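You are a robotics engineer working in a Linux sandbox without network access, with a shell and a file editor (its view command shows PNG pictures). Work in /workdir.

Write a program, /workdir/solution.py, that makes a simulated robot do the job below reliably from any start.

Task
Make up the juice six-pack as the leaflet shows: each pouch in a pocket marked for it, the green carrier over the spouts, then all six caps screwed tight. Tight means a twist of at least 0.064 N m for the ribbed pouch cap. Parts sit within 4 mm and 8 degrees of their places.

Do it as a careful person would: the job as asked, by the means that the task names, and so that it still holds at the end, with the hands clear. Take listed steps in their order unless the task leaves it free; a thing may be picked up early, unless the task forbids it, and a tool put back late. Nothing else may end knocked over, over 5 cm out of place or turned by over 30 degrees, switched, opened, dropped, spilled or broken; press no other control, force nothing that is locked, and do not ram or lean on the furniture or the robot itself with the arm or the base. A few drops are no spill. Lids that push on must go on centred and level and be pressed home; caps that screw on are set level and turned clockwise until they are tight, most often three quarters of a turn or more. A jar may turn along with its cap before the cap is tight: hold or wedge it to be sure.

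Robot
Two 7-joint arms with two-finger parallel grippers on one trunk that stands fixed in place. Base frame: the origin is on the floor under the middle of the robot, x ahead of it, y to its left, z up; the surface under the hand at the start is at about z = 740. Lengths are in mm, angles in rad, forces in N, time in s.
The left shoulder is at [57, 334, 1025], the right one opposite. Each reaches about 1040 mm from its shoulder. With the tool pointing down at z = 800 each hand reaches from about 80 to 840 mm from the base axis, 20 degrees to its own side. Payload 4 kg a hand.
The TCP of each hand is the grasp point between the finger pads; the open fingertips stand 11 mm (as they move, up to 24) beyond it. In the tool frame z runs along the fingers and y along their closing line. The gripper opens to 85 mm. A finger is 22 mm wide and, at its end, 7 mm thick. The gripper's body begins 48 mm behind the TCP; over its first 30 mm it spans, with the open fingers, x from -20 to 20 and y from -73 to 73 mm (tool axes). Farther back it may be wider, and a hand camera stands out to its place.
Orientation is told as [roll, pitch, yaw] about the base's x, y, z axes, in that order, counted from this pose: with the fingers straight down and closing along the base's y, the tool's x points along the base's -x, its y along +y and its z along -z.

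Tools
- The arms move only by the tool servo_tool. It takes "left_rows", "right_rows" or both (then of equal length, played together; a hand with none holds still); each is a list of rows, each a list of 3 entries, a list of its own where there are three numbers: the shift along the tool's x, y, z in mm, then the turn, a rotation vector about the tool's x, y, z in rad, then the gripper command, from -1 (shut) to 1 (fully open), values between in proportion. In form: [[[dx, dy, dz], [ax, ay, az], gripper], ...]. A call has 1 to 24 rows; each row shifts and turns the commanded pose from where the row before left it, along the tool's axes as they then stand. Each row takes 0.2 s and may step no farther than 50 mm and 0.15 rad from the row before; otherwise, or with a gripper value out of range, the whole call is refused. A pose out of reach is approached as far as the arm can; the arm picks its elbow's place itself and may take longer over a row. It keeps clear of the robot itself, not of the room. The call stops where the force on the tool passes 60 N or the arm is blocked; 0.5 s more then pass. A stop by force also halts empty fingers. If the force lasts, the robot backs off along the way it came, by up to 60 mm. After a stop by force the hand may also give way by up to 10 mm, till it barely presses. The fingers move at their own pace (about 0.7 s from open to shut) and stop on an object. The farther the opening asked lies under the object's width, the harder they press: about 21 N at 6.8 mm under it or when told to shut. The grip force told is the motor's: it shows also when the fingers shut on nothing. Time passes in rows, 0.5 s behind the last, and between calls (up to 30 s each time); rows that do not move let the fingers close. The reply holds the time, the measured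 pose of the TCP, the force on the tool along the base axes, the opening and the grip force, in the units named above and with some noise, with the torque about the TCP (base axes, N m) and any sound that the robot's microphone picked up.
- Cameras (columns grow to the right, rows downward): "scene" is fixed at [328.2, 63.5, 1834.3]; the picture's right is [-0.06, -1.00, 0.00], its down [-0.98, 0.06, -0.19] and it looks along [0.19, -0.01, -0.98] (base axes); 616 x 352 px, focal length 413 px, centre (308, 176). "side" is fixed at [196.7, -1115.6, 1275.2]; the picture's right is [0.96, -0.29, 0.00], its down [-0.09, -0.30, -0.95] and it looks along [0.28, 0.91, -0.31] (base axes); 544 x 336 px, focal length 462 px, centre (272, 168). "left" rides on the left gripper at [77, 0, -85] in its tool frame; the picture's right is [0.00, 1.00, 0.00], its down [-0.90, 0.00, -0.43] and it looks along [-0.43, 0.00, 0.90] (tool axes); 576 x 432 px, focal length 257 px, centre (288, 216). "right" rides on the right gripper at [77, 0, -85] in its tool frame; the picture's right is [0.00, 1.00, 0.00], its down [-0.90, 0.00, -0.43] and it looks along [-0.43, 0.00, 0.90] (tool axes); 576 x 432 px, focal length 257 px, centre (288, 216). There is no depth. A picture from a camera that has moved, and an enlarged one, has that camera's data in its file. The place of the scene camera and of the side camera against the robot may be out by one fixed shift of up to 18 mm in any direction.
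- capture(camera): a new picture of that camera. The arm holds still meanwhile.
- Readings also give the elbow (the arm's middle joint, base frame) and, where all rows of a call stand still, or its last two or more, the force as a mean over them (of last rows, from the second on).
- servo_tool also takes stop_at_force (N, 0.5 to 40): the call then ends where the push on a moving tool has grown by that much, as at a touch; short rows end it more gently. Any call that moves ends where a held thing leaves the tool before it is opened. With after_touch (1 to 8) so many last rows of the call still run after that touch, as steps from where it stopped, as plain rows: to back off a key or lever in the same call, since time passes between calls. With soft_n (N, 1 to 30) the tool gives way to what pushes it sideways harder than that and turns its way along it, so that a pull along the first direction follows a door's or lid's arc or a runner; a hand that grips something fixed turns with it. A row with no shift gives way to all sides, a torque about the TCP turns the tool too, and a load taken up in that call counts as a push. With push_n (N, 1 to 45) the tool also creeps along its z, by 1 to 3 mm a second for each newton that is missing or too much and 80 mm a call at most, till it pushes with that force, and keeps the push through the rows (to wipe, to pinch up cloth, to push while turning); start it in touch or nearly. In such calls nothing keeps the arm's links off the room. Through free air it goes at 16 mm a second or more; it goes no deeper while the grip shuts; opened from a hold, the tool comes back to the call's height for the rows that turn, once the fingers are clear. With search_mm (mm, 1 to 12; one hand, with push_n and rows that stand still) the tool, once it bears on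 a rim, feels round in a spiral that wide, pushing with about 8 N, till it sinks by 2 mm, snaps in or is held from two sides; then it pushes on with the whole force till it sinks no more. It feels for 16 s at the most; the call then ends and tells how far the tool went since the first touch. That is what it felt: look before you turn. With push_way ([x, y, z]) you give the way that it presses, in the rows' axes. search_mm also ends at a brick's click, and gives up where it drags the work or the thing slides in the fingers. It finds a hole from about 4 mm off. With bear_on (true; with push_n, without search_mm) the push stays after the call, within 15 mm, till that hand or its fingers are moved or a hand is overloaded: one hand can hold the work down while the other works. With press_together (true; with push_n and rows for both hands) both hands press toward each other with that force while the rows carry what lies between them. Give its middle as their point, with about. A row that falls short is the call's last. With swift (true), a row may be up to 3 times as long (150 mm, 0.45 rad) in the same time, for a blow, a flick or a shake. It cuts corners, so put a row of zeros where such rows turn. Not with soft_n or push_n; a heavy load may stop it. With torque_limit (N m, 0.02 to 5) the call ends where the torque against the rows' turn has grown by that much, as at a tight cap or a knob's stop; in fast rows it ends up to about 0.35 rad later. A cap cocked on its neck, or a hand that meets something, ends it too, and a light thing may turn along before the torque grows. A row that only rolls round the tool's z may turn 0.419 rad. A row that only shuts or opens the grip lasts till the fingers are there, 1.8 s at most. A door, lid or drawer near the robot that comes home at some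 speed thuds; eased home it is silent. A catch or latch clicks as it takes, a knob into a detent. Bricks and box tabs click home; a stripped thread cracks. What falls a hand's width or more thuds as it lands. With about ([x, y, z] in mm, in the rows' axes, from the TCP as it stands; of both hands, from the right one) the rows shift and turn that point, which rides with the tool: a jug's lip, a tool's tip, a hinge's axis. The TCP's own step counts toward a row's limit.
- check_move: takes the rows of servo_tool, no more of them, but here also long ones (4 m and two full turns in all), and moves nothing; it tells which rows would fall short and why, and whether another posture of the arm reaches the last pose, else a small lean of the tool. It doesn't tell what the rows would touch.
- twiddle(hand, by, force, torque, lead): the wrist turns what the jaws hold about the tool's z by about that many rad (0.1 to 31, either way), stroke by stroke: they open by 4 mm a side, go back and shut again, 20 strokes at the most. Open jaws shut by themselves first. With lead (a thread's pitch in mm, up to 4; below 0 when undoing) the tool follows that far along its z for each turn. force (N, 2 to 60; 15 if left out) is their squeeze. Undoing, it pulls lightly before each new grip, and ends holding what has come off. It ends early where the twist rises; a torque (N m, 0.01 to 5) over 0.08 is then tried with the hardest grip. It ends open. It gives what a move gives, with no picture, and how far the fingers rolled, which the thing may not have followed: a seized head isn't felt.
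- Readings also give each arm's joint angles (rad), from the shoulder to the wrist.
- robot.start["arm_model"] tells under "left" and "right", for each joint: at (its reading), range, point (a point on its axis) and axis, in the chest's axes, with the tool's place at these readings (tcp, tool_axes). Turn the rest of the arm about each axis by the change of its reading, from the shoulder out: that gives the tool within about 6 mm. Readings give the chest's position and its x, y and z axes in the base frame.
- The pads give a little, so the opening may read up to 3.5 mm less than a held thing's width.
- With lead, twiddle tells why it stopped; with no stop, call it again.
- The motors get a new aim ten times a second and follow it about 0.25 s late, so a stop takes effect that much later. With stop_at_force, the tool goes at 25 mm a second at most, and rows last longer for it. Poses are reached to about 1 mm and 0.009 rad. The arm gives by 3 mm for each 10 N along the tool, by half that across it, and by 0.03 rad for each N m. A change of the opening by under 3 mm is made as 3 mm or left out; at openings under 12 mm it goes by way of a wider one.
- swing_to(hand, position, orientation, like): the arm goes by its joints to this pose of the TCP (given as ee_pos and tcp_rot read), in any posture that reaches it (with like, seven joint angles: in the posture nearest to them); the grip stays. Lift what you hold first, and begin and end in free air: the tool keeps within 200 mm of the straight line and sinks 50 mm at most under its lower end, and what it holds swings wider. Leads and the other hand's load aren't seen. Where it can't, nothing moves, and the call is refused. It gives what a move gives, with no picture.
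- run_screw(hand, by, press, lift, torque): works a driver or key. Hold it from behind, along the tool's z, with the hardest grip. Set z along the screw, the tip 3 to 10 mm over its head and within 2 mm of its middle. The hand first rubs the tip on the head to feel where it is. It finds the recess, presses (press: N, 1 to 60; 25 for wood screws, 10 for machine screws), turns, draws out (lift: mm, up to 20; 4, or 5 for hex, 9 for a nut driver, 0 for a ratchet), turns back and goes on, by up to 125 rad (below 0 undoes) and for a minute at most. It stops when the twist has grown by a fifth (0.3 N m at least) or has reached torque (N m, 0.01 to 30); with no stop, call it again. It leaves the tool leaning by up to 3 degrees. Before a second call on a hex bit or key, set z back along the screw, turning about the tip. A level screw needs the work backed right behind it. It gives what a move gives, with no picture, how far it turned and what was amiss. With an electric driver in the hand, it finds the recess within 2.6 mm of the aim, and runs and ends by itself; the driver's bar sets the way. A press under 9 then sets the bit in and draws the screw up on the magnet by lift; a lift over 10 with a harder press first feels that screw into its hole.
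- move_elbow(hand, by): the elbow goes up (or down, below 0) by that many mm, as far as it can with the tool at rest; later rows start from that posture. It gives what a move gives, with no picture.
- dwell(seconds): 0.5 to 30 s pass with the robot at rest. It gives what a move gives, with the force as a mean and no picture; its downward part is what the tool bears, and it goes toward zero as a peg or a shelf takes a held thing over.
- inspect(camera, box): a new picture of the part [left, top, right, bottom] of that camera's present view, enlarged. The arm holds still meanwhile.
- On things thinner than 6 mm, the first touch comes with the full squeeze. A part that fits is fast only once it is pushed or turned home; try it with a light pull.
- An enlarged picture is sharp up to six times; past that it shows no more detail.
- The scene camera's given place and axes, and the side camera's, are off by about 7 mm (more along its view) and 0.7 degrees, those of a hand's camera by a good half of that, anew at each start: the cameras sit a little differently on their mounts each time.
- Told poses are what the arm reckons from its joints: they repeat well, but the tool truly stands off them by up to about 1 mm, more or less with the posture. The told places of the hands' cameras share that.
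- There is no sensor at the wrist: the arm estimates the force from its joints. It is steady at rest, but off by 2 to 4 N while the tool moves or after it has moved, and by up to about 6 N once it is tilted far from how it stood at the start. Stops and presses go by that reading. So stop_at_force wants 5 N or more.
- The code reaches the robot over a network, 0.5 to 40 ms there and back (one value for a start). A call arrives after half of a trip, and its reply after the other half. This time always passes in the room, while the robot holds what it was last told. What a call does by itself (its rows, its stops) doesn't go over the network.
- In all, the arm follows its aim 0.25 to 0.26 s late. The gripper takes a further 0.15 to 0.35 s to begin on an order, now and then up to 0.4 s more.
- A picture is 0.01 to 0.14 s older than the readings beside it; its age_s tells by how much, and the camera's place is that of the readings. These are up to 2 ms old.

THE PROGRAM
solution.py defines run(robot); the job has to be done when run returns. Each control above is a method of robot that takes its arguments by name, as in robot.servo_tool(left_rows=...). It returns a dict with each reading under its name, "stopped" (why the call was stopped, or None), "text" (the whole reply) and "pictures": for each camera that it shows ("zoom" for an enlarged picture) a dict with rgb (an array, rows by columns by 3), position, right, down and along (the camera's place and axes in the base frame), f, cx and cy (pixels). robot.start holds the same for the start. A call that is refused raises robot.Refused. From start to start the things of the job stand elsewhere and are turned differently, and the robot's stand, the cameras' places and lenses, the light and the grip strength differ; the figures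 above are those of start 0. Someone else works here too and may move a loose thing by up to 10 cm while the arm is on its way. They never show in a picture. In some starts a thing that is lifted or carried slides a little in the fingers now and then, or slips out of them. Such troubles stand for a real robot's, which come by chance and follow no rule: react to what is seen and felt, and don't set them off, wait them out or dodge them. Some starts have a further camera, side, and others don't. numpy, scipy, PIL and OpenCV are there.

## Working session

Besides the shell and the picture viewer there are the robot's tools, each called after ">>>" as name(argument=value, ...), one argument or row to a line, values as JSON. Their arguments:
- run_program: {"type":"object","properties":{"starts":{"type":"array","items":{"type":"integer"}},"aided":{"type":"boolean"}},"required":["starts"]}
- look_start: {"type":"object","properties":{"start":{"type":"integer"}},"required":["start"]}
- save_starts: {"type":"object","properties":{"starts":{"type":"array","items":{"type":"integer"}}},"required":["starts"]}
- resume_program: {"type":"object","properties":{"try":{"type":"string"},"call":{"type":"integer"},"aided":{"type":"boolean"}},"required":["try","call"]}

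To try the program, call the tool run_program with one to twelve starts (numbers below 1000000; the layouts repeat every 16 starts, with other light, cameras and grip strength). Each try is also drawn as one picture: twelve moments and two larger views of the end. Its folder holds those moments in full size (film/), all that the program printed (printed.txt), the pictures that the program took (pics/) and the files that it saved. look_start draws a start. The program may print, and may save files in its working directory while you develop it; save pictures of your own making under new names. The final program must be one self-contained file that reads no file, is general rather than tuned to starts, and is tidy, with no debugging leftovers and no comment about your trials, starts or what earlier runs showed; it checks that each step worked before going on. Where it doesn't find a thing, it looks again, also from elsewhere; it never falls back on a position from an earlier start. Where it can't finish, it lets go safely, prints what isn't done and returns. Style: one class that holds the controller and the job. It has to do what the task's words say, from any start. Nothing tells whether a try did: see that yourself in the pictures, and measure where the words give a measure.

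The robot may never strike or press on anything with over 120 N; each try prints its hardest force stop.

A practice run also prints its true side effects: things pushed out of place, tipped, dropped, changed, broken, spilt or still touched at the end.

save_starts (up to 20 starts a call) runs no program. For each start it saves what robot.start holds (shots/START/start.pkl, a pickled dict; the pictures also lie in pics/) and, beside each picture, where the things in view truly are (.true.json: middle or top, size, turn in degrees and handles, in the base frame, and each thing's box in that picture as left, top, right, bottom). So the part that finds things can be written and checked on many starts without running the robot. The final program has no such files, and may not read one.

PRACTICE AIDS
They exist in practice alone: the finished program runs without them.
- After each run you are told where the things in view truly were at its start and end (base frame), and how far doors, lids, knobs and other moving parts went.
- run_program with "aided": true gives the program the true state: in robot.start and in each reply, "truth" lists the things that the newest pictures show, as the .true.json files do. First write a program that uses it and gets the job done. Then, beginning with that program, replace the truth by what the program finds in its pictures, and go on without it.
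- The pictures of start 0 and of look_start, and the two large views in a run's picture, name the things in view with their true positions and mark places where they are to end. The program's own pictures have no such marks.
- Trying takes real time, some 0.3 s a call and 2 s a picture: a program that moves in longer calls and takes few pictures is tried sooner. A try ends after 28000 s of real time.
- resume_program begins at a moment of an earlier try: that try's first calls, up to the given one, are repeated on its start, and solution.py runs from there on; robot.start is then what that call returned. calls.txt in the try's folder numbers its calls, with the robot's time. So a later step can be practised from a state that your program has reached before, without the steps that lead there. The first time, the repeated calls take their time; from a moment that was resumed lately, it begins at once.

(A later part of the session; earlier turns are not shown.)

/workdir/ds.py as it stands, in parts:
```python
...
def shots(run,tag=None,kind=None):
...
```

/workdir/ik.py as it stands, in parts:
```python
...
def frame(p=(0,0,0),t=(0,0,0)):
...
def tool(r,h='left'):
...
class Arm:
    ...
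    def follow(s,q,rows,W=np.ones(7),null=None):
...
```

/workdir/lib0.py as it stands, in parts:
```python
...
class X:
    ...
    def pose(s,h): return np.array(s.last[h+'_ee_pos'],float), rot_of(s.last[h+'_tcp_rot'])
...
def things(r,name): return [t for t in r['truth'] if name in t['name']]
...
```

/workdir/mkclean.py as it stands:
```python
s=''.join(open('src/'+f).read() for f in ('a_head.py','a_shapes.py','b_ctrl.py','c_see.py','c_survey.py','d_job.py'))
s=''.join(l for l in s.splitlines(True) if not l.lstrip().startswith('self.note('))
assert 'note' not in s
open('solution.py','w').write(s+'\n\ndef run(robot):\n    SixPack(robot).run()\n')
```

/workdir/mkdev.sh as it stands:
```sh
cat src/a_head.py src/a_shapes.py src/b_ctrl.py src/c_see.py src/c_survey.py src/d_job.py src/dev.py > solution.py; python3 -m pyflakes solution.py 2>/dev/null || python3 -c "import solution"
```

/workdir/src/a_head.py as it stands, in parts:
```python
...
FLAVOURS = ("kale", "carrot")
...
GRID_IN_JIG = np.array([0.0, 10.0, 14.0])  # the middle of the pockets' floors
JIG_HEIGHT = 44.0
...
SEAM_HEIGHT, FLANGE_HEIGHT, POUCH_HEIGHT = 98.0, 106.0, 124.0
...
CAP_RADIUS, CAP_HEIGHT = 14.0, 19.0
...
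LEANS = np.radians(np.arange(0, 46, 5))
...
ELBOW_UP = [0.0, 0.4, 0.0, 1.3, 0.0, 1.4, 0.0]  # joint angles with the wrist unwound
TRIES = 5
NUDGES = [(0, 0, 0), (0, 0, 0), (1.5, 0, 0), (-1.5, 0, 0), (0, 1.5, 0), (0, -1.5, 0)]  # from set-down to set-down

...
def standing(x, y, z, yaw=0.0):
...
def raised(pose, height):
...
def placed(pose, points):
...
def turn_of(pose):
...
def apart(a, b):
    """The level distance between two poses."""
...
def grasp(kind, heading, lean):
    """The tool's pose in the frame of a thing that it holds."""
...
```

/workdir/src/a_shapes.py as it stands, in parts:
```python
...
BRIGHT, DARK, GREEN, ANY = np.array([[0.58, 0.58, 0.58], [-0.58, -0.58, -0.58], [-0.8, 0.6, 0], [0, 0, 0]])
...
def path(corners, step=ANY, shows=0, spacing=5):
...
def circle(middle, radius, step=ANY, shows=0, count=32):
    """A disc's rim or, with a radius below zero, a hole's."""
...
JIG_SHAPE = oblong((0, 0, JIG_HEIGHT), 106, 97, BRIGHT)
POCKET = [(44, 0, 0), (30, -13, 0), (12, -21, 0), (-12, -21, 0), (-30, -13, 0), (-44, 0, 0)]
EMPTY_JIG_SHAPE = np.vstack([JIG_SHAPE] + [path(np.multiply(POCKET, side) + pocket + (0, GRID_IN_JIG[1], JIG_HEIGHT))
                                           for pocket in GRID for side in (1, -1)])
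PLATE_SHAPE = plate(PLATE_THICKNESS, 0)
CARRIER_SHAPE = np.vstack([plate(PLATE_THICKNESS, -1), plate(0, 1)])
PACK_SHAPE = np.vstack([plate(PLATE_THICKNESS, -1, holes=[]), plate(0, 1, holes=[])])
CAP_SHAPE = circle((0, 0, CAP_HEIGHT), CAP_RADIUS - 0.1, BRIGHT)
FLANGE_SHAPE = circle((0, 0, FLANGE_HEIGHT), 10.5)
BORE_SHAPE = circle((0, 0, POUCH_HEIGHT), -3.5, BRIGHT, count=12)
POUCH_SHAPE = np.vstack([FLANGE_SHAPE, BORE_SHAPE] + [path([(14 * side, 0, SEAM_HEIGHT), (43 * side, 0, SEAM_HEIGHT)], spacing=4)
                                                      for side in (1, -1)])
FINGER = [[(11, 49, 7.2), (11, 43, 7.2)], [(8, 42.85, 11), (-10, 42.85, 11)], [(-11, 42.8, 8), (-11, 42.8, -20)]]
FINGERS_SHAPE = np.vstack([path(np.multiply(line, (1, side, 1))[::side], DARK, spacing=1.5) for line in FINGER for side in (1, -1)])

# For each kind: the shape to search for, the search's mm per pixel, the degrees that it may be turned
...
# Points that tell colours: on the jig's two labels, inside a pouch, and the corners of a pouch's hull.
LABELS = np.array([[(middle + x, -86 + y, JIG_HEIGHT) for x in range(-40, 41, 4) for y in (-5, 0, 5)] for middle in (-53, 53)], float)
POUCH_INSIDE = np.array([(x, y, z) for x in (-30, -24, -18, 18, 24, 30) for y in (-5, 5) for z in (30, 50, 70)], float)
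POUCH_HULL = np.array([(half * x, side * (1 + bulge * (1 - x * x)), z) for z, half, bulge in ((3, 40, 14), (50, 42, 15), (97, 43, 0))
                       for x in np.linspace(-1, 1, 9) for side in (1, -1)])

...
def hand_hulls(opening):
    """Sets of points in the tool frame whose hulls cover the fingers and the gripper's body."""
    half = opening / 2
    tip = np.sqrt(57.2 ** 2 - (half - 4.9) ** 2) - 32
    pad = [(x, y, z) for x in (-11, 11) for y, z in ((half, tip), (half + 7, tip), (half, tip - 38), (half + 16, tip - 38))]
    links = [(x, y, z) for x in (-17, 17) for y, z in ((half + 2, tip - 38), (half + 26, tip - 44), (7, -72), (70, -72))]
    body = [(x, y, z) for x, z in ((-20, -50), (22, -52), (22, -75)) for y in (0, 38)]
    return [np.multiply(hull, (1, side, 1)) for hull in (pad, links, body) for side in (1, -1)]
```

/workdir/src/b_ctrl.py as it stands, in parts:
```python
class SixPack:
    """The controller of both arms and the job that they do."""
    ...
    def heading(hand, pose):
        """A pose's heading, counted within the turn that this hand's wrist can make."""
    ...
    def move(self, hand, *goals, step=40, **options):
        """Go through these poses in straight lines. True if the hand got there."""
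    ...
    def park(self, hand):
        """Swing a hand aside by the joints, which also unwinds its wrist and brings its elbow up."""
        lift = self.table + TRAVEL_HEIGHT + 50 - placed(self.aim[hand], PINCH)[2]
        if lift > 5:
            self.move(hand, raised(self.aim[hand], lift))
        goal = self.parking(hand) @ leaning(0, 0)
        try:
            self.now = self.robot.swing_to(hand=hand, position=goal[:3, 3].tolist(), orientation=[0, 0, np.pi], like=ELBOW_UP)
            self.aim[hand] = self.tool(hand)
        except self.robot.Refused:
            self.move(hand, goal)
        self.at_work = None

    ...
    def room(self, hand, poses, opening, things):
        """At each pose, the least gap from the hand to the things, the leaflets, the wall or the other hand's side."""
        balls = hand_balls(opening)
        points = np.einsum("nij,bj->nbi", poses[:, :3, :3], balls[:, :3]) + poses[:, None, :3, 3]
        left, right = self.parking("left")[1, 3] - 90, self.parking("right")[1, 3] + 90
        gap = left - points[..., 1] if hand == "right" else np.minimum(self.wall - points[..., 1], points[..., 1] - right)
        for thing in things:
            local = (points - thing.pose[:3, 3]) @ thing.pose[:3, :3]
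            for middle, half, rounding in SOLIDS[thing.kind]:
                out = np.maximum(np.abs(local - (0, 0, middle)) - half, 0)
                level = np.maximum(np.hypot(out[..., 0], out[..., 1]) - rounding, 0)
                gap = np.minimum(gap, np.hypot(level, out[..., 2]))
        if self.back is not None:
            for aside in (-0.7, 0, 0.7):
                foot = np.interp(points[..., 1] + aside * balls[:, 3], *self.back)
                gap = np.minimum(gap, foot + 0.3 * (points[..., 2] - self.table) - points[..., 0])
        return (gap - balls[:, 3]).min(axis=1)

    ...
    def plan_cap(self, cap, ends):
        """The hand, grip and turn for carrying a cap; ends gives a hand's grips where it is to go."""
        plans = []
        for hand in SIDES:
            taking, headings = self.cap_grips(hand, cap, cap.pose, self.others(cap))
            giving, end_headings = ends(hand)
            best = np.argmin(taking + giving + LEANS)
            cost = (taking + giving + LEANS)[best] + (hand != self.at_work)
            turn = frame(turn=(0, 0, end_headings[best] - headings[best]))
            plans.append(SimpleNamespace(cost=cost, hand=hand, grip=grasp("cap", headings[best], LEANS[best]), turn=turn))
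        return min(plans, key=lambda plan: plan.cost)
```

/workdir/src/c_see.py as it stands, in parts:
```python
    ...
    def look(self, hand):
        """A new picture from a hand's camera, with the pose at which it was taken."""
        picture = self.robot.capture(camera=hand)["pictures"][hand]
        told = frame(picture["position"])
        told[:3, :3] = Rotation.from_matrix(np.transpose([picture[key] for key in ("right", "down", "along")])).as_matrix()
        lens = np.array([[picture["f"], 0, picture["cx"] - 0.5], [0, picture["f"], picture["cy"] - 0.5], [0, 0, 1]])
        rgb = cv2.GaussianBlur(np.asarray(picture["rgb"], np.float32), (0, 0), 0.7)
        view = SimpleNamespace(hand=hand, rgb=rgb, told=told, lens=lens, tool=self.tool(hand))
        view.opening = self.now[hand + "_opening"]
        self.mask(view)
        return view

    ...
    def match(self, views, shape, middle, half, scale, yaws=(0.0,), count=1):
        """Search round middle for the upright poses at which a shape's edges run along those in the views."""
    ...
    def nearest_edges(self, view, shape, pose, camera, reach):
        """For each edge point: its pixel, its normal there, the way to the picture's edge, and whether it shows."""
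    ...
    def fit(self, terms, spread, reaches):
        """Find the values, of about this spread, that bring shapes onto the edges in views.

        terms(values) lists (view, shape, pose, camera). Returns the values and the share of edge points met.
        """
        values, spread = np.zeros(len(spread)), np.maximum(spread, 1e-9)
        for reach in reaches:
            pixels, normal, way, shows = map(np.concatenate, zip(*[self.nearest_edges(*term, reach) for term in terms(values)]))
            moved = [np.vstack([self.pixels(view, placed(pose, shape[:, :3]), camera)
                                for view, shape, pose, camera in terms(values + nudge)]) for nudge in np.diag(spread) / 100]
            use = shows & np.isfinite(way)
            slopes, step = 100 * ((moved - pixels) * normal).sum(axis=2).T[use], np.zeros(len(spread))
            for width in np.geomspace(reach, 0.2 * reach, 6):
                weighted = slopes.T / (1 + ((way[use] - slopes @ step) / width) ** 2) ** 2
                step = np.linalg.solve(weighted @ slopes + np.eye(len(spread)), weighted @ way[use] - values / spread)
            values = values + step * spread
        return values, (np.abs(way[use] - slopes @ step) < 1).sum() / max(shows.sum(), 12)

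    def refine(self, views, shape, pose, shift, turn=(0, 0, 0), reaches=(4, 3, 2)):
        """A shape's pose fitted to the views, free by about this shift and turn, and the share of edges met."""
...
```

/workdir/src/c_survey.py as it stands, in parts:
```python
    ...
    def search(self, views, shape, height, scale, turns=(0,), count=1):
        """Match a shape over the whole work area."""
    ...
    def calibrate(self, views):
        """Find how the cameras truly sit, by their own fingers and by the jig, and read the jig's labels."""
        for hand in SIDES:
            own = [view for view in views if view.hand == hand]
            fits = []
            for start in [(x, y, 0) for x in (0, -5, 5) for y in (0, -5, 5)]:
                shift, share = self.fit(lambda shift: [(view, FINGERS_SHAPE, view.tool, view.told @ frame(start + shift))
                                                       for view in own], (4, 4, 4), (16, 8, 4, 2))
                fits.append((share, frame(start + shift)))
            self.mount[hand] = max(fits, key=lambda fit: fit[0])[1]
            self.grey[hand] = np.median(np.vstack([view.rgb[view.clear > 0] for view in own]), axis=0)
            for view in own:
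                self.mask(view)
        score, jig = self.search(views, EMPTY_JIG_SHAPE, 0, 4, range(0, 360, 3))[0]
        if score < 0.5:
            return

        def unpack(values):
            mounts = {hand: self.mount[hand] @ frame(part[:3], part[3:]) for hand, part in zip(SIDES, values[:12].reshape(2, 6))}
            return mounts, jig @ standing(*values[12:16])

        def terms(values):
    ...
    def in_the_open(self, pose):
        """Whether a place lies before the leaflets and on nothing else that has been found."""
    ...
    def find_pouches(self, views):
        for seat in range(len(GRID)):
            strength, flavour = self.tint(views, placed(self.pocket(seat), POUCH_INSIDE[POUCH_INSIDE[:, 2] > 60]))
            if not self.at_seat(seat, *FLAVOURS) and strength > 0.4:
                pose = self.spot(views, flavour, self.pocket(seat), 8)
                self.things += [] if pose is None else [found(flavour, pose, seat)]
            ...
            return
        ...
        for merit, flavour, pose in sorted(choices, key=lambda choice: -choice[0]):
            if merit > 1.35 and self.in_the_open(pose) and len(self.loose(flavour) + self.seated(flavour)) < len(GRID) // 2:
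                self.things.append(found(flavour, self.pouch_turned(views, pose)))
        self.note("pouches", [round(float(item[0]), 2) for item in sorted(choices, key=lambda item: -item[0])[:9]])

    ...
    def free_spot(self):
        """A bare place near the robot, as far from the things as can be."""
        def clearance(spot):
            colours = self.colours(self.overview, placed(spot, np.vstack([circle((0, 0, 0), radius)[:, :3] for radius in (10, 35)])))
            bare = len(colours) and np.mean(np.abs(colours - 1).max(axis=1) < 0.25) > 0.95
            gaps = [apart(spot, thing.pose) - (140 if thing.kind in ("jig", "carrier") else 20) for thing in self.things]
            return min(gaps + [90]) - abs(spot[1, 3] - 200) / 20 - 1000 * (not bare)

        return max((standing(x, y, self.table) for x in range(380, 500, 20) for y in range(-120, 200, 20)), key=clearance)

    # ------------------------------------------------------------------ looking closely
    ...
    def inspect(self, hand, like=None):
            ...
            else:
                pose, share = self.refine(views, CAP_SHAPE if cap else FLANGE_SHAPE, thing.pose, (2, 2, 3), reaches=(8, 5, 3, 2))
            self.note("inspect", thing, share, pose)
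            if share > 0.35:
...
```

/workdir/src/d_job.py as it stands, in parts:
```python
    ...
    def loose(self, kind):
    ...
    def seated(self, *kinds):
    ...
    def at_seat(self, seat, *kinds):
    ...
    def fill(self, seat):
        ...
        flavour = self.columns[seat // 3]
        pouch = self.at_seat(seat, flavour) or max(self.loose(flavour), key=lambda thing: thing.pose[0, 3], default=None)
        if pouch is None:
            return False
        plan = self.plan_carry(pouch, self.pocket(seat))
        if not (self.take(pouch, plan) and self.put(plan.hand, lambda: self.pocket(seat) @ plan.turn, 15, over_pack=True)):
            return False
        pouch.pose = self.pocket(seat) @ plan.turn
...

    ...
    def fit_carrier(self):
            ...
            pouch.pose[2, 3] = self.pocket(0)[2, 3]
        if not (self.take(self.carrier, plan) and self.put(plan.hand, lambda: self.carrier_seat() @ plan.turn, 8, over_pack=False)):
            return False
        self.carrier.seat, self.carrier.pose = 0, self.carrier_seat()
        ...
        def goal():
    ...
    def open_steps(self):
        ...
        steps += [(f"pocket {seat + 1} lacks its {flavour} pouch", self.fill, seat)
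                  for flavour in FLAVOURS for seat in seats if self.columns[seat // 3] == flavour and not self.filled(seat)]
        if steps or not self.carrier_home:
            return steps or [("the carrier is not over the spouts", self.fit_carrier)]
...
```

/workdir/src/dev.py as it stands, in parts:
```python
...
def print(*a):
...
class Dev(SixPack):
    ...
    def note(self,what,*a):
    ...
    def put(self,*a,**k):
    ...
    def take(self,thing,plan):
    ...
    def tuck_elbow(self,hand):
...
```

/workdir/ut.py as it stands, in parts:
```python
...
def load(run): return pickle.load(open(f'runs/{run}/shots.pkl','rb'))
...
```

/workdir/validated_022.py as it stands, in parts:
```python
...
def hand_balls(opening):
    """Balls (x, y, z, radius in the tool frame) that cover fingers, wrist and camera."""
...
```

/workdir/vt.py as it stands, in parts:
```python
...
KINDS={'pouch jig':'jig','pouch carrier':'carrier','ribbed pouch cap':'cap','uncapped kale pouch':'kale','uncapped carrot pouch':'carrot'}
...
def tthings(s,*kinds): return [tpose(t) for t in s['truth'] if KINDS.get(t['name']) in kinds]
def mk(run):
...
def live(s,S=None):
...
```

```bash
cd /workdir && cat > wallgap.py <<'EOF'
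from ik import *
from validated_022 import hand_balls
for run in sorted(glob.glob(f'runs/{sys.argv[1]}_*'),key=lambda r:int(r.split('start')[1])):
    st=pickle.load(open(run+'/sh/start.pkl','rb'));arm=Arm(st);wall,calls=pickle.load(open(run+'/sh/calls.pkl','rb'));best=(999,);eg=999
    for a,b in zip(calls,calls[1:]):
        if b[0]=='servo_tool' and 'left_rows' in b[1]:
            T=tool(a[2])
            for sh,tu,g in b[1]['left_rows']:
                T=T@frame(sh,tu);B=hand_balls(max(42.5*(g+1),0));y=(B[:,:3]@T[:3,:3].T+T[:3,3])[:,1]+B[:,3]
                best=min(best,(round(wall-y.max()),b[2]['time']))
            if wall-a[2]['left_elbow'][1]<260 and not b[2]['stopped']: eg=min(eg,wall-arm.follow(a[2]['left_joint angles'],b[1]['left_rows'])[1][:,1].max())
    print(run[5:],'hand gap',best,'elbow in transit %.0f'%eg)
EOF
python3 wallgap.py 024; grep -B6 -A6 '!LOC' runs/024_start49/log.txt | cut -c1-170; python3 - <<'EOF'
import pickle,cv2,numpy as np
ims=[cv2.imdecode(pickle.load(open(f'/workdir/runs/024_start49/sh/{n:03d}.pkl','rb'))['pic']['png'],1)[...,::-1] for n in (91,92)]
cv2.imwrite('/tmp/loc.png',np.hstack(ims))
EOF
```

```text
024_start21 hand gap (60, 193.9) elbow in transit 140
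024_start22 hand gap (57, 516.2) elbow in transit 108
024_start41 hand gap (60, 193.6) elbow in transit 141
024_start42 hand gap (60, 191.8) elbow in transit 181
024_start43 hand gap (58, 206.7) elbow in transit 162
024_start45 hand gap (59, 203.9) elbow in transit 71
024_start49 hand gap (48, 820.5) elbow in transit 125
024_start50 hand gap (66, 225.3) elbow in transit 133
   insp 90 cap 2 0.98 [-0.6, 1.9, 110.2] 0.0 
   insp 90 cap 1 1.0 [0.0, 0.5, 110.2] 0.0 
   insp 90 cap 3 1.0 [0.1, 0.5, 109.6] 0.0 
   insp 90 cap 4 1.0 [-0.1, 1.7, 109.8] 0.0 
STEP the pouch in pocket 1 has no cap 807.5
  loc 91 cap [0.92, 1.0] [0.3, -0.0] 
  !LOC 92 cap [0.53, 0.16] [0.0, 0.0] 
  !TAKE cap left [600.8, 480.0] cost 0.0 lean 0 46.0 0.0
  pack 98 inf carrier [0.56, 0.91] [0.2, 0.1] -0.0 
survey 98 838.0 14 602 740.0 
    jig [705.5, 92.1] | carrier0 [715.7, 91.5] | carrot5 [775.3, 40.7] | kale0 [656.7, 143.2] | kale2 [773.4, 144.5] | kale1 [714.7, 144.0] | carrot3 [659.1, 36.7] | carr
STEP the pouch in pocket 1 has no cap 838.0
  loc 99 cap [0.93, 0.97] [0.2, -0.1] 
```

View /tmp/loc.png

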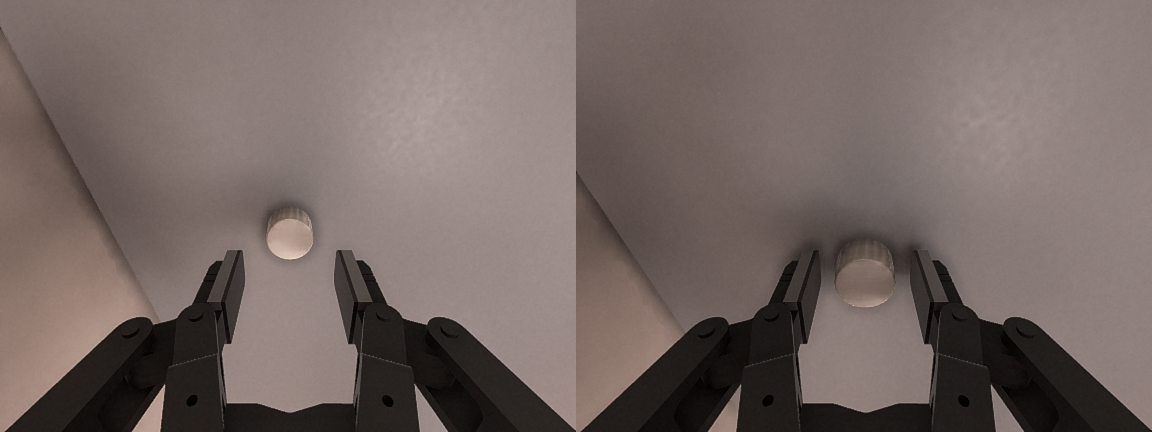

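```bash
cd /workdir && cat vt.py | head -40; grep -h -E "^  (loc|!LOC) [0-9]+ cap" runs/0{19,20,24}*/log.txt | python3 -c "
import sys,re,numpy as np
v=np.array([eval(re.search(r'\[[^\]]*\]',l).group()) for l in sys.stdin]);print(len(v));print(np.percentile(v,[0,0.5,1,2,5,10,50],axis=0).round(2).T)"; grep -h -E "^  (loc|!LOC) [0-9]+ (kale|carrot)" runs/0{19,20,24}*/log.txt | python3 -c "
import sys,re,numpy as np
v=np.array([eval(re.search(r'\[[^\]]*\]',l).group()) for l in sys.stdin]);print(len(v));print(np.percentile(v,[0,0.5,1,2,5,10,50],axis=0).round(2).T)"; grep -h -E "inhand [0-9]+ cap" runs/0{19,20,24}*/log.txt | awk '{print $4}' | sort -n | head -12 | tr '\n' ' '; echo; grep -h -E "insp [0-9]+ cap" runs/0{19,20,24}*/log.txt | awk '{print $5}' | sort -n | head -12 | tr '\n' ' '; echo; grep -h -E "insp [0-9]+ (kale|carrot)" runs/0{19,20,24}*/log.txt | awk '{print $5}' | sort -n | head -12 | tr '\n' ' '
```

```text
from ds import *
import os,sys,time
exec(''.join(open('src/'+f).read() for f in ('a_head.py','a_shapes.py','b_ctrl.py','c_see.py','c_survey.py','d_job.py')))
SixPack.note=lambda self,*a:None
np.set_printoptions(precision=2,suppress=True,linewidth=170)
KINDS={'pouch jig':'jig','pouch carrier':'carrier','ribbed pouch cap':'cap','uncapped kale pouch':'kale','uncapped carrot pouch':'carrot'}
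def tpose(t):
    k=KINDS[t['name']]
    return standing(*t['centre'][:2],t['foot_top_z'][0],0 if k=='cap' else np.radians(t['yaw']))
def tthings(s,*kinds): return [tpose(t) for t in s['truth'] if KINDS.get(t['name']) in kinds]
def mk(run):
    S=SixPack(SimpleNamespace(start=pickle.load(open(run+'/sh/start.pkl','rb'))))
    if os.path.exists(run+'/mount.pkl'): S.mount=pickle.load(open(run+'/mount.pkl','rb'))
    return S
def feed(S,s):
    h=s['hand']; S.robot.capture=lambda camera:{'pictures':{h:s['pic']}}
    S.now={h+'_ee_pos':s['tool'][:3,3],h+'_tcp_rot':Rotation.from_matrix(s['tool'][:3,:3]@np.diag([-1,1,-1])).as_euler('xyz'),h+'_opening':s['opening']}
def view(S,s):
    feed(S,s); v=SixPack.look(S,s['hand']); v.raw=s['pic']['rgb']; return v
def draw(S,v,items,k=2,mask=True):
    im=cv2.resize(v.raw if hasattr(v,'raw') else v.rgb.astype(np.uint8),None,fx=k,fy=k,interpolation=cv2.INTER_CUBIC)
    if mask:
        for c in cv2.findContours(cv2.resize(v.clear,None,fx=k,fy=k,interpolation=cv2.INTER_NEAREST),cv2.RETR_LIST,cv2.CHAIN_APPROX_NONE)[0]: cv2.drawContours(im,[c],-1,(0,255,255),1)
    for shape,pose in items:
        p,n,w,sh=S.nearest_edges(v,shape,pose,S.camera(v),2)
        for q,ww,ss in zip(p,w,sh):
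            if ss: cv2.circle(im,tuple(np.round(((q+.5)*k-.5)*16).astype(int).tolist()),12,(0,0,255) if abs(ww)<1 else (255,0,0),-1,cv2.LINE_AA,4)
    return im
def m6(M): return np.r_[M[:3,3],np.degrees(turn_of(M))]
def live(s,S=None):
    S=S or mk(s['run']); S.mount=s['mount']; S.grey=s['grey']; S.things=[found(*t) for t in s['things']]
    if S.things: S.jig=S.things[0]; S.carrier=next((t for t in S.things if t.kind=='carrier'),None)
    return S,view(S,s)
809
[[0.13 0.46 0.56 0.6  0.64 0.69 0.95]
 [0.   0.31 0.44 0.47 0.69 0.81 0.97]]
578
[[0.41 0.45 0.46 0.49 0.52 0.56 0.67]
 [0.62 0.69 0.69 0.72 0.75 0.78 0.88]]
0.26 0.3 0.3 0.32 0.32 0.32 0.35 0.35 0.37 0.37 0.37 0.39 
0.62 0.64 0.66 0.67 0.67 0.69 0.72 0.77 0.78 0.8 0.8 0.8 
0.38 0.38 0.38 0.38 0.38 0.42 0.42 0.42 0.42 0.42 0.42 0.42 
```

```bash
cd /workdir && cat ds.py | head -20; cat > capfit.py <<'EOF'
from vt import *
from multiprocessing import Pool
cv2.setNumThreads(1)
RIM=circle((0,0,CAP_HEIGHT),CAP_RADIUS-0.1)
def one(run):
    out=[];S0=mk(run)
    for s in shots(run,'locate'):
        if s['thing'] is None or s['things'][s['thing']][0]!='cap': continue
        S,v=live(s,S0);p0=S.things[s['thing']].pose
        T=tthings(s,'cap');t=min(T,key=lambda t:np.linalg.norm(t[:3,3]-p0[:3,3])) if T else None
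        score,p=S.match([v],CAP_SHAPE,p0[:3,3],(18,18),0.8)[0]
        a,sa=S.refine([v],CAP_SHAPE,p,(2,2,0));b,sb=S.refine([v],RIM,p,(2,2,0))
        e=lambda q:np.nan if t is None else apart(q,t)
        out.append((score,sa,sb,apart(a,b),e(p),e(a),e(b),S.things[s['thing']].seat is not None or p0[2,3]>800))
    return out
runs=sorted(glob.glob('runs/019_*')+glob.glob('runs/020_*')+glob.glob('runs/024_*'))
o=np.array(sum(Pool(os.cpu_count()).map(one,runs),[]),float)
print(len(o));print('score sa sb a-b e_match e_signed e_any')
print(np.nanpercentile(o[o[:,0]>0.3][:,:7],[0,1,5,50,95,99,100],axis=0))
print(o[(o[:,1]<0.5)|(o[:,3]>0.8)])
EOF
time python3 capfit.py
```

```text
import pickle,glob,numpy as np,cv2
from ut import sheet
RUNS=sorted(glob.glob('runs/01[456]_*'))
def shots(run,tag=None,kind=None):
    for f in sorted(glob.glob(run+'/sh/[0-9]*.pkl')):
        s=pickle.load(open(f,'rb')); s['n']=int(f[-7:-4]); s['run']=run
        if 'png' in s['pic']: s['pic']['rgb']=cv2.imdecode(s['pic']['png'],1)
        k=s['thing'] if s['thing'] is not None else s['held']
        s['kind']=s['things'][k][0] if k is not None else None
        if (tag is None or s['tag']==tag) and (kind is None or s['kind'] in kind): yield s
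def one(run,n): return next(s for s in shots(run) if s['n']==n)
809
score sa sb a-b e_match e_signed e_any
[[0.46 0.16 0.5  0.   0.   0.02 0.02]
 [0.59 0.44 0.75 0.   0.   0.08 0.08]
 [0.65 0.69 0.81 0.   0.15 0.16 0.16]
 [0.95 0.97 0.97 0.   0.66 0.57 0.57]
 [0.98 1.   1.   0.13 1.38 1.22 1.21]
 [0.98 1.   1.   0.56 1.76 1.49 1.49]
 [0.99 1.   1.   0.83 2.04 1.68 1.68]]
[[ 0.64  0.44  0.84  0.35  0.41  0.28  0.13  0.  ]
 [ 0.72  0.47  0.84  0.65  1.01  0.66  0.37  0.  ]
 [ 0.75  0.44  0.81  0.76  0.75  0.68  0.38  0.  ]
 [ 0.27  0.31  0.28  0.96 89.67 90.77 89.82  0.  ]
 [ 0.67  0.44  0.81  0.18  0.11  0.49  0.34  0.  ]
 [ 0.71  0.47  0.78  0.07  0.56  0.43  0.48  0.  ]
 [ 0.6   0.47  0.78  0.22  0.58  0.14  0.08  0.  ]
 [ 0.17  0.    0.21  0.57 66.06 66.06 66.3   0.  ]
 [ 0.54  0.47  0.81  0.56  0.77  0.81  0.48  0.  ]
 [ 0.18  0.16  0.25  0.17 43.88 44.16 44.03  0.  ]
 [ 0.67  0.44  0.88  0.27  1.47  1.13  0.91  0.  ]
 [ 0.7   0.44  0.84  0.45  0.47  0.43  0.6   0.  ]
 [ 0.13  0.    0.06  0.3  97.44 97.44 97.71  0.  ]
 [ 0.63  0.41  0.81  0.56  1.41  1.27  1.18  0.  ]
 [ 0.67  0.41  0.81  0.37  0.51  0.46  0.31  0.  ]
 [ 0.69  0.47  0.81  0.79  0.48  0.79  0.41  0.  ]
 [ 0.6   0.44  0.84  0.19  0.21  0.53  0.44  0.  ]
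 [ 0.66  0.53  0.78  0.83   nan   nan   nan  0.  ]
 [ 0.53  0.16  0.5   0.65   nan   nan   nan  0.  ]]
real	0m23.969s
user	0m37.438s
sys	0m2.073s
```

```bash
cd /workdir && cat > capfit2.py <<'EOF'
from vt import *
from multiprocessing import Pool
cv2.setNumThreads(1)
RIM=circle((0,0,CAP_HEIGHT),CAP_RADIUS-0.1)
def one(run):
    out=[];S0=mk(run)
    for s in shots(run,'sight'):
        if s['held'] is None or s['things'][s['held']][0]!='cap': continue
        S,v=live(s,S0);h=s['hand'];pose=v.tool@np.linalg.inv(s['grip']);pose=standing(*pose[:3,3],S.heading(h,v.tool))
        T=[t for t in s['truth'] if KINDS.get(t['name'])=='cap']
        if not T: continue
        c=lambda q:placed(q,(0,0,9.5));t=min(T,key=lambda t:np.linalg.norm(t['centre']-c(pose)))
        if np.linalg.norm(t['centre']-c(pose))>15: continue
        r=[]
        for sh in (CAP_SHAPE,RIM):
            a,sa=S.refine([v],sh,pose,(1.5,0.5,2),reaches=(10,6,3,2));d=c(a)-t['centre'];r+=[sa,np.hypot(*d[:2]),abs(d[2])]
        d=c(pose)-t['centre'];out.append(r+[np.hypot(*d[:2]),abs(d[2])])
    return out
runs=sorted(glob.glob('runs/019_*')+glob.glob('runs/020_*'))
o=np.array(sum(Pool(os.cpu_count()).map(one,runs),[]),float)
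print(len(o));print('signed: share xy z | any: share xy z | unfitted xy z')
print(np.percentile(o,[0,1,5,50,95,99,100],axis=0))
EOF
python3 capfit2.py; grep -n "def play" -A32 src/b_ctrl.py | head -5; grep -n "tuck\|self.shoulder\|arm_length\|hand_length" src/*.py
```

```text
209
signed: share xy z | any: share xy z | unfitted xy z
[[0.21 0.08 0.   0.5  0.1  0.01 0.04 0.  ]
 [0.27 0.12 0.   0.58 0.11 0.01 0.08 0.  ]
 [0.38 0.17 0.03 0.7  0.17 0.03 0.19 0.03]
 [0.5  0.63 0.36 0.95 0.64 0.35 0.62 0.33]
 [0.95 1.39 1.15 1.   1.39 0.94 1.4  0.9 ]
 [1.   1.53 1.49 1.   1.62 1.34 1.67 1.85]
 [1.   1.86 1.95 1.   1.75 1.51 2.04 3.07]]
60:    def play(self, hand, steps, **options):
61-        """Send (pose, opening) steps as the rows of one call. True if they all ran."""
62-        rows, before = [], self.aim[hand]
63-        for pose, opening in steps:
64-            change = np.linalg.inv(before) @ pose
src/b_ctrl.py:14:        self.shoulder = {}
src/b_ctrl.py:18:            self.shoulder[hand] = robot.start["chest position"] + shoulder @ robot.start["chest axes"]
src/b_ctrl.py:19:            self.arm_length = np.linalg.norm(elbow - shoulder) + np.linalg.norm(wrist - elbow)
src/b_ctrl.py:20:            self.hand_length = np.linalg.norm(model["tcp"] - wrist)
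src/b_ctrl.py:97:        self.tuck_elbow(hand)
src/b_ctrl.py:99:        self.tuck_elbow(hand)
src/b_ctrl.py:142:    def tuck_elbow(self, hand):
src/b_ctrl.py:169:        wrist = poses[:, :3, 3] - self.hand_length * poses[:, :3, 2] - self.shoulder[hand]
src/b_ctrl.py:170:        slack = self.arm_length - np.linalg.norm(wrist, axis=1)
src/dev.py:94:    def tuck_elbow(self,hand):
src/dev.py:95:        e=self.now[hand+'_elbow']; super().tuck_elbow(hand)
src/dev.py:96:        if e[1]>self.wall-95: print('  tuck',e,self.now[hand+'_elbow'],self.wall)
src/dev_aided.py:89:    def tuck_elbow(self,hand):
src/dev_aided.py:90:        e=self.now[hand+'_elbow']; super().tuck_elbow(hand)
src/dev_aided.py:91:        if e[1]>self.wall-95: print('  tuck',e,self.now[hand+'_elbow'],self.wall)
```

```bash
cd /workdir && cp -r src src_022 && python3 - <<'EOF'
import re
def sub(f,a,b,n=1):
    s=open('src/'+f).read(); assert s.count(a)==n,(f,a,s.count(a)); open('src/'+f,'w').write(s.replace(a,b))

# ---- elbow guard
sub('b_ctrl.py','''    def play(self, hand, steps, **options):
        """Send (pose, opening) steps as the rows of one call. True if they all ran."""
''','''    def links(self, hand, joints):
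        """The place and the axis of each joint of an arm at these joint angles."""
        model = self.robot.start["arm_model"][hand]
        pose, places, axes = self.chest, [], []
        for point, axis, angle in zip(np.array(model["point"]), np.array(model["axis"]), joints - model["at"]):
            places.append(placed(pose, point))
            axes.append(pose[:3, :3] @ axis)
            pose = pose @ frame(point, angle * axis) @ frame(-point)
        return np.array(places), np.array(axes)

    def clear_steps(self, hand, steps, gap):
        """How many steps keep the elbow this far from the wall, as the arm follows with the least joint motion."""
        joints, before = np.array(self.now[hand + "_joint angles"]), self.aim[hand]
        places, axes = self.links(hand, joints)
        limit = max(self.wall - gap, places[3, 1] + 2)
        for count, (pose, _) in enumerate(steps):
            slopes = np.hstack([np.cross(axes, before[:3, 3] - places) / 1000, axes])
            change = np.r_[(pose - before)[:3, 3] / 1000, turn_of(pose @ np.linalg.inv(before))]
            joints, before = joints + slopes @ np.linalg.solve(slopes.T @ slopes + 1e-4 * np.eye(6), change), pose
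            places, axes = self.links(hand, joints)
            if places[3, 1] > limit:
                return count
        return len(steps)

    def play(self, hand, steps, **options):
        """Run (pose, opening) steps, with a halt to raise the elbow where it nears the wall. True if they all ran."""
        while steps:
            count = self.clear_steps(hand, steps, ELBOW_WARY)
            if count == 0:
                self.now = self.robot.move_elbow(hand=hand, by=80)
                count = self.clear_steps(hand, steps, ELBOW_LEAST)
                self.note('elbow', self.wall, self.now[hand + "_elbow"], count, len(steps))
            if count == 0 or not self.send(hand, steps[:count], **options):
                return False
            steps = steps[count:]
        return True

    def send(self, hand, steps, **options):
        """Send steps as the rows of one call. True if they all ran."""
''')
sub('b_ctrl.py','''        self.tuck_elbow(hand)
        arrived = self.move(hand, *[raised(pose, lift) for pose, lift in ends if lift > 1], goal)
        self.tuck_elbow(hand)
        return arrived
''','''        return self.move(hand, *[raised(pose, lift) for pose, lift in ends if lift > 1], goal)
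''')
sub('b_ctrl.py','''    def tuck_elbow(self, hand):
        if self.now[hand + "_elbow"][1] > self.wall - 95:
            self.now = self.robot.move_elbow(hand=hand, by=40)

''','')
sub('b_ctrl.py','''        self.shoulder = {}
''','''        self.chest = frame(robot.start["chest position"])
        self.chest[:3, :3] = np.transpose(robot.start["chest axes"])
        self.shoulder = {}
''')
sub('b_ctrl.py','''robot.start["chest position"] + shoulder @ robot.start["chest axes"]''','placed(self.chest, shoulder)')
sub('a_head.py','''TRIES = 5
''','''ELBOW_WARY, ELBOW_LEAST = 115, 85  # from the wall to the middle of the elbow, which is about 70 thick each way
TRIES = 5
''')
sub('dev.py','''    def tuck_elbow(self,hand):
        e=self.now[hand+'_elbow']; super().tuck_elbow(hand)
        if e[1]>self.wall-95: print('  tuck',e,self.now[hand+'_elbow'],self.wall)
''','')

# ---- cap rim
sub('a_shapes.py','''CAP_SHAPE = circle((0, 0, CAP_HEIGHT), CAP_RADIUS - 0.1, BRIGHT)
''','''CAP_SHAPE = circle((0, 0, CAP_HEIGHT), CAP_RADIUS - 0.1)
CAP_ON_GREEN_SHAPE = circle((0, 0, CAP_HEIGHT), CAP_RADIUS - 0.1, BRIGHT)
''')
sub('c_survey.py','''                pose, share = self.refine(views, CAP_SHAPE if cap else FLANGE_SHAPE, thing.pose, (2, 2, 3), reaches=(8, 5, 3, 2))
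''','''                shape = CAP_ON_GREEN_SHAPE if cap else FLANGE_SHAPE
                pose, share = self.refine(views, shape, thing.pose, (2, 2, 3), reaches=(8, 5, 3, 2))
''')

# ---- long lines
sub('a_shapes.py','''EMPTY_JIG_SHAPE = np.vstack([JIG_SHAPE] + [path(np.multiply(POCKET, side) + pocket + (0, GRID_IN_JIG[1], JIG_HEIGHT))
                                           for pocket in GRID for side in (1, -1)])
''','''POCKETS = [np.multiply(POCKET, side) + pocket + (0, GRID_IN_JIG[1], JIG_HEIGHT) for pocket in GRID for side in (1, -1)]
EMPTY_JIG_SHAPE = np.vstack([JIG_SHAPE] + [path(rim) for rim in POCKETS])
''')
sub('a_shapes.py','''POUCH_SHAPE = np.vstack([FLANGE_SHAPE, BORE_SHAPE] + [path([(14 * side, 0, SEAM_HEIGHT), (43 * side, 0, SEAM_HEIGHT)], spacing=4)
                                                      for side in (1, -1)])
''','''SEAMS = [[(14 * side, 0, SEAM_HEIGHT), (43 * side, 0, SEAM_HEIGHT)] for side in (1, -1)]
POUCH_SHAPE = np.vstack([FLANGE_SHAPE, BORE_SHAPE] + [path(seam, spacing=4) for seam in SEAMS])
''')
sub('a_shapes.py','''DARK, spacing=1.5) for line in FINGER''','''DARK, spacing=1.5)
                           for line in FINGER''')
sub('a_shapes.py','''for y in (-5, 0, 5)] for middle in''','''for y in (-5, 0, 5)]
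                   for middle in''')
sub('a_shapes.py','''(1 - x * x)), z) for z, half''','''(1 - x * x)), z)
                       for z, half''')
sub('a_shapes.py','''    pad = [(x, y, z) for x in (-11, 11) for y, z in''','''    pad = [(x, y, z) for x in (-11, 11)
           for y, z in''')
sub('a_shapes.py','''    links = [(x, y, z) for x in (-17, 17) for y, z in''','''    links = [(x, y, z) for x in (-17, 17)
             for y, z in''')
sub('b_ctrl.py','''position=goal[:3, 3].tolist(), orientation=''','''position=goal[:3, 3].tolist(),
                                           orientation=''')
sub('b_ctrl.py','''        gap = left - points[..., 1] if hand == "right" else np.minimum(self.wall - points[..., 1], points[..., 1] - right)
''','''        ys = points[..., 1]
        gap = left - ys if hand == "right" else np.minimum(self.wall - ys, ys - right)
''')
sub('b_ctrl.py','np.interp(points[..., 1] + aside','np.interp(ys + aside')
sub('b_ctrl.py','''            plans.append(SimpleNamespace(cost=cost, hand=hand, grip=grasp("cap", headings[best], LEANS[best]), turn=turn))
''','''            grip = grasp("cap", headings[best], LEANS[best])
            plans.append(SimpleNamespace(cost=cost, hand=hand, grip=grip, turn=turn))
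''')
sub('c_see.py','''        told[:3, :3] = Rotation.from_matrix(np.transpose([picture[key] for key in ("right", "down", "along")])).as_matrix()
''','''        axes = np.transpose([picture["right"], picture["down"], picture["along"]])
        told[:3, :3] = Rotation.from_matrix(axes).as_matrix()
''')
sub('c_see.py','''            pixels, normal, way, shows = map(np.concatenate, zip(*[self.nearest_edges(*term, reach) for term in terms(values)]))
''','''            nearest = [self.nearest_edges(*term, reach) for term in terms(values)]
            pixels, normal, way, shows = map(np.concatenate, zip(*nearest))
''')
sub('c_see.py','''terms(values + nudge)]) for nudge in''','''terms(values + nudge)])
                     for nudge in''')
sub('c_survey.py','''                shift, share = self.fit(lambda shift: [(view, FINGERS_SHAPE, view.tool, view.told @ frame(start + shift))
                                                       for view in own], (4, 4, 4), (16, 8, 4, 2))
''','''                shift, share = self.fit(
                    lambda shift: [(view, FINGERS_SHAPE, view.tool, view.told @ frame(start + shift)) for view in own],
                    (4, 4, 4), (16, 8, 4, 2))
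''')
sub('c_survey.py','''frame(part[:3], part[3:]) for hand, part in''','''frame(part[:3], part[3:])
                      for hand, part in''')
sub('c_survey.py','''            if merit > 1.35 and self.in_the_open(pose) and len(self.loose(flavour) + self.seated(flavour)) < len(GRID) // 2:
''','''            lacking = len(self.loose(flavour) + self.seated(flavour)) < len(GRID) // 2
            if merit > 1.35 and lacking and self.in_the_open(pose):
''')
sub('c_survey.py','''        def clearance(spot):
            colours = self.colours(self.overview, placed(spot, np.vstack([circle((0, 0, 0), radius)[:, :3] for radius in (10, 35)])))
''','''        rings = np.vstack([circle((0, 0, 0), radius)[:, :3] for radius in (10, 35)])

        def clearance(spot):
            colours = self.colours(self.overview, placed(spot, rings))
''')
sub('c_survey.py','''else 20) for thing in self.things]''','''else 20)
                    for thing in self.things]''')
sub('c_survey.py','''        return max((standing(x, y, self.table) for x in range(380, 500, 20) for y in range(-120, 200, 20)), key=clearance)
''','''        spots = [standing(x, y, self.table) for x in range(380, 500, 20) for y in range(-120, 200, 20)]
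        return max(spots, key=clearance)
''')
sub('d_job.py','''        pouch = self.at_seat(seat, flavour) or max(self.loose(flavour), key=lambda thing: thing.pose[0, 3], default=None)
''','''        farthest = max(self.loose(flavour), key=lambda thing: thing.pose[0, 3], default=None)
        pouch = self.at_seat(seat, flavour) or farthest
''')
sub('d_job.py','''(self.take(pouch, plan) and self.put(''','''(self.take(pouch, plan)
                and self.put(''')
sub('d_job.py','''(self.take(self.carrier, plan) and self.put(''','''(self.take(self.carrier, plan)
                and self.put(''')
sub('d_job.py','''for flavour in FLAVOURS for seat in seats if self.columns''','''for flavour in FLAVOURS for seat in seats
                  if self.columns''')
EOF
python3 mkclean.py && awk 'length > 120 {print FNR": "length}' solution.py; wc -l solution.py; python3 -m pyflakes solution.py 2>&1 | head; python3 -c "import solution"
cat > guardtest.py <<'EOF'
from ik import *
import solution as M, time
from types import SimpleNamespace
errs=[];t0=time.time();n=0
for run in sorted(glob.glob('runs/024_*')):
    st=pickle.load(open(run+'/sh/start.pkl','rb'));wall,calls=pickle.load(open(run+'/sh/calls.pkl','rb'));S=M.SixPack(SimpleNamespace(start=st));S.wall=wall
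    L=S.links;last=[None]
    def links(h,j): last[0]=L(h,j); return last[0]
    S.links=links
    for a,b in zip(calls,calls[1:]):
        if b[0]!='servo_tool': continue
        h='left' if 'left_rows' in b[1] else 'right';S.now=a[2];T=S.aim[h]=S.tool(h);steps=[]
        for sh,tu,g in b[1][h+'_rows']: T=T@frame(sh,tu);steps.append((T,0))
        S.clear_steps(h,steps,-1000);n+=1
        if not b[2]['stopped']: errs.append(b[2][h+'_elbow'][1]-last[0][0][3,1])
        c=S.clear_steps(h,steps,M.ELBOW_WARY)
        if c<len(steps): print(run[14:],b[2]['time'],h,c,len(steps),round(wall-a[2][h+'_elbow'][1]),round(wall-b[2][h+'_elbow'][1]))
print(np.percentile(errs,[0,1,5,50,95,99,100]),(time.time()-t0)/n/2)
EOF
python3 guardtest.py; cp validated_022.py solution.py
```

```text
1161 solution.py
python3.13: No module named pyflakes
22 518.8 left 3 10 117 108
45 426.4 left 18 20 242 97
45 429.7 left 1 10 97 71
49 64.7 left 12 20 336 59
[-13.57  -7.12  -3.41  -0.04   6.04  14.57  24.42] 0.0038299730626966777
```

```bash
cd /workdir && sed -i 's/count = self.clear_steps(hand, steps, ELBOW_LEAST)/count = self.clear_steps(hand, steps[:4], ELBOW_LEAST)/' src/b_ctrl.py && sh mkdev.sh && grep -n "ELBOW_" solution.py
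```

```text
57:ELBOW_UP = [0.0, 0.4, 0.0, 1.3, 0.0, 1.4, 0.0]  # joint angles with the wrist unwound
58:ELBOW_WARY, ELBOW_LEAST = 115, 85  # from the wall to the middle of the elbow, which is about 70 thick each way
312:            count = self.clear_steps(hand, steps, ELBOW_WARY)
315:                count = self.clear_steps(hand, steps[:4], ELBOW_LEAST)
396:                                           orientation=[0, 0, np.pi], like=ELBOW_UP)
```

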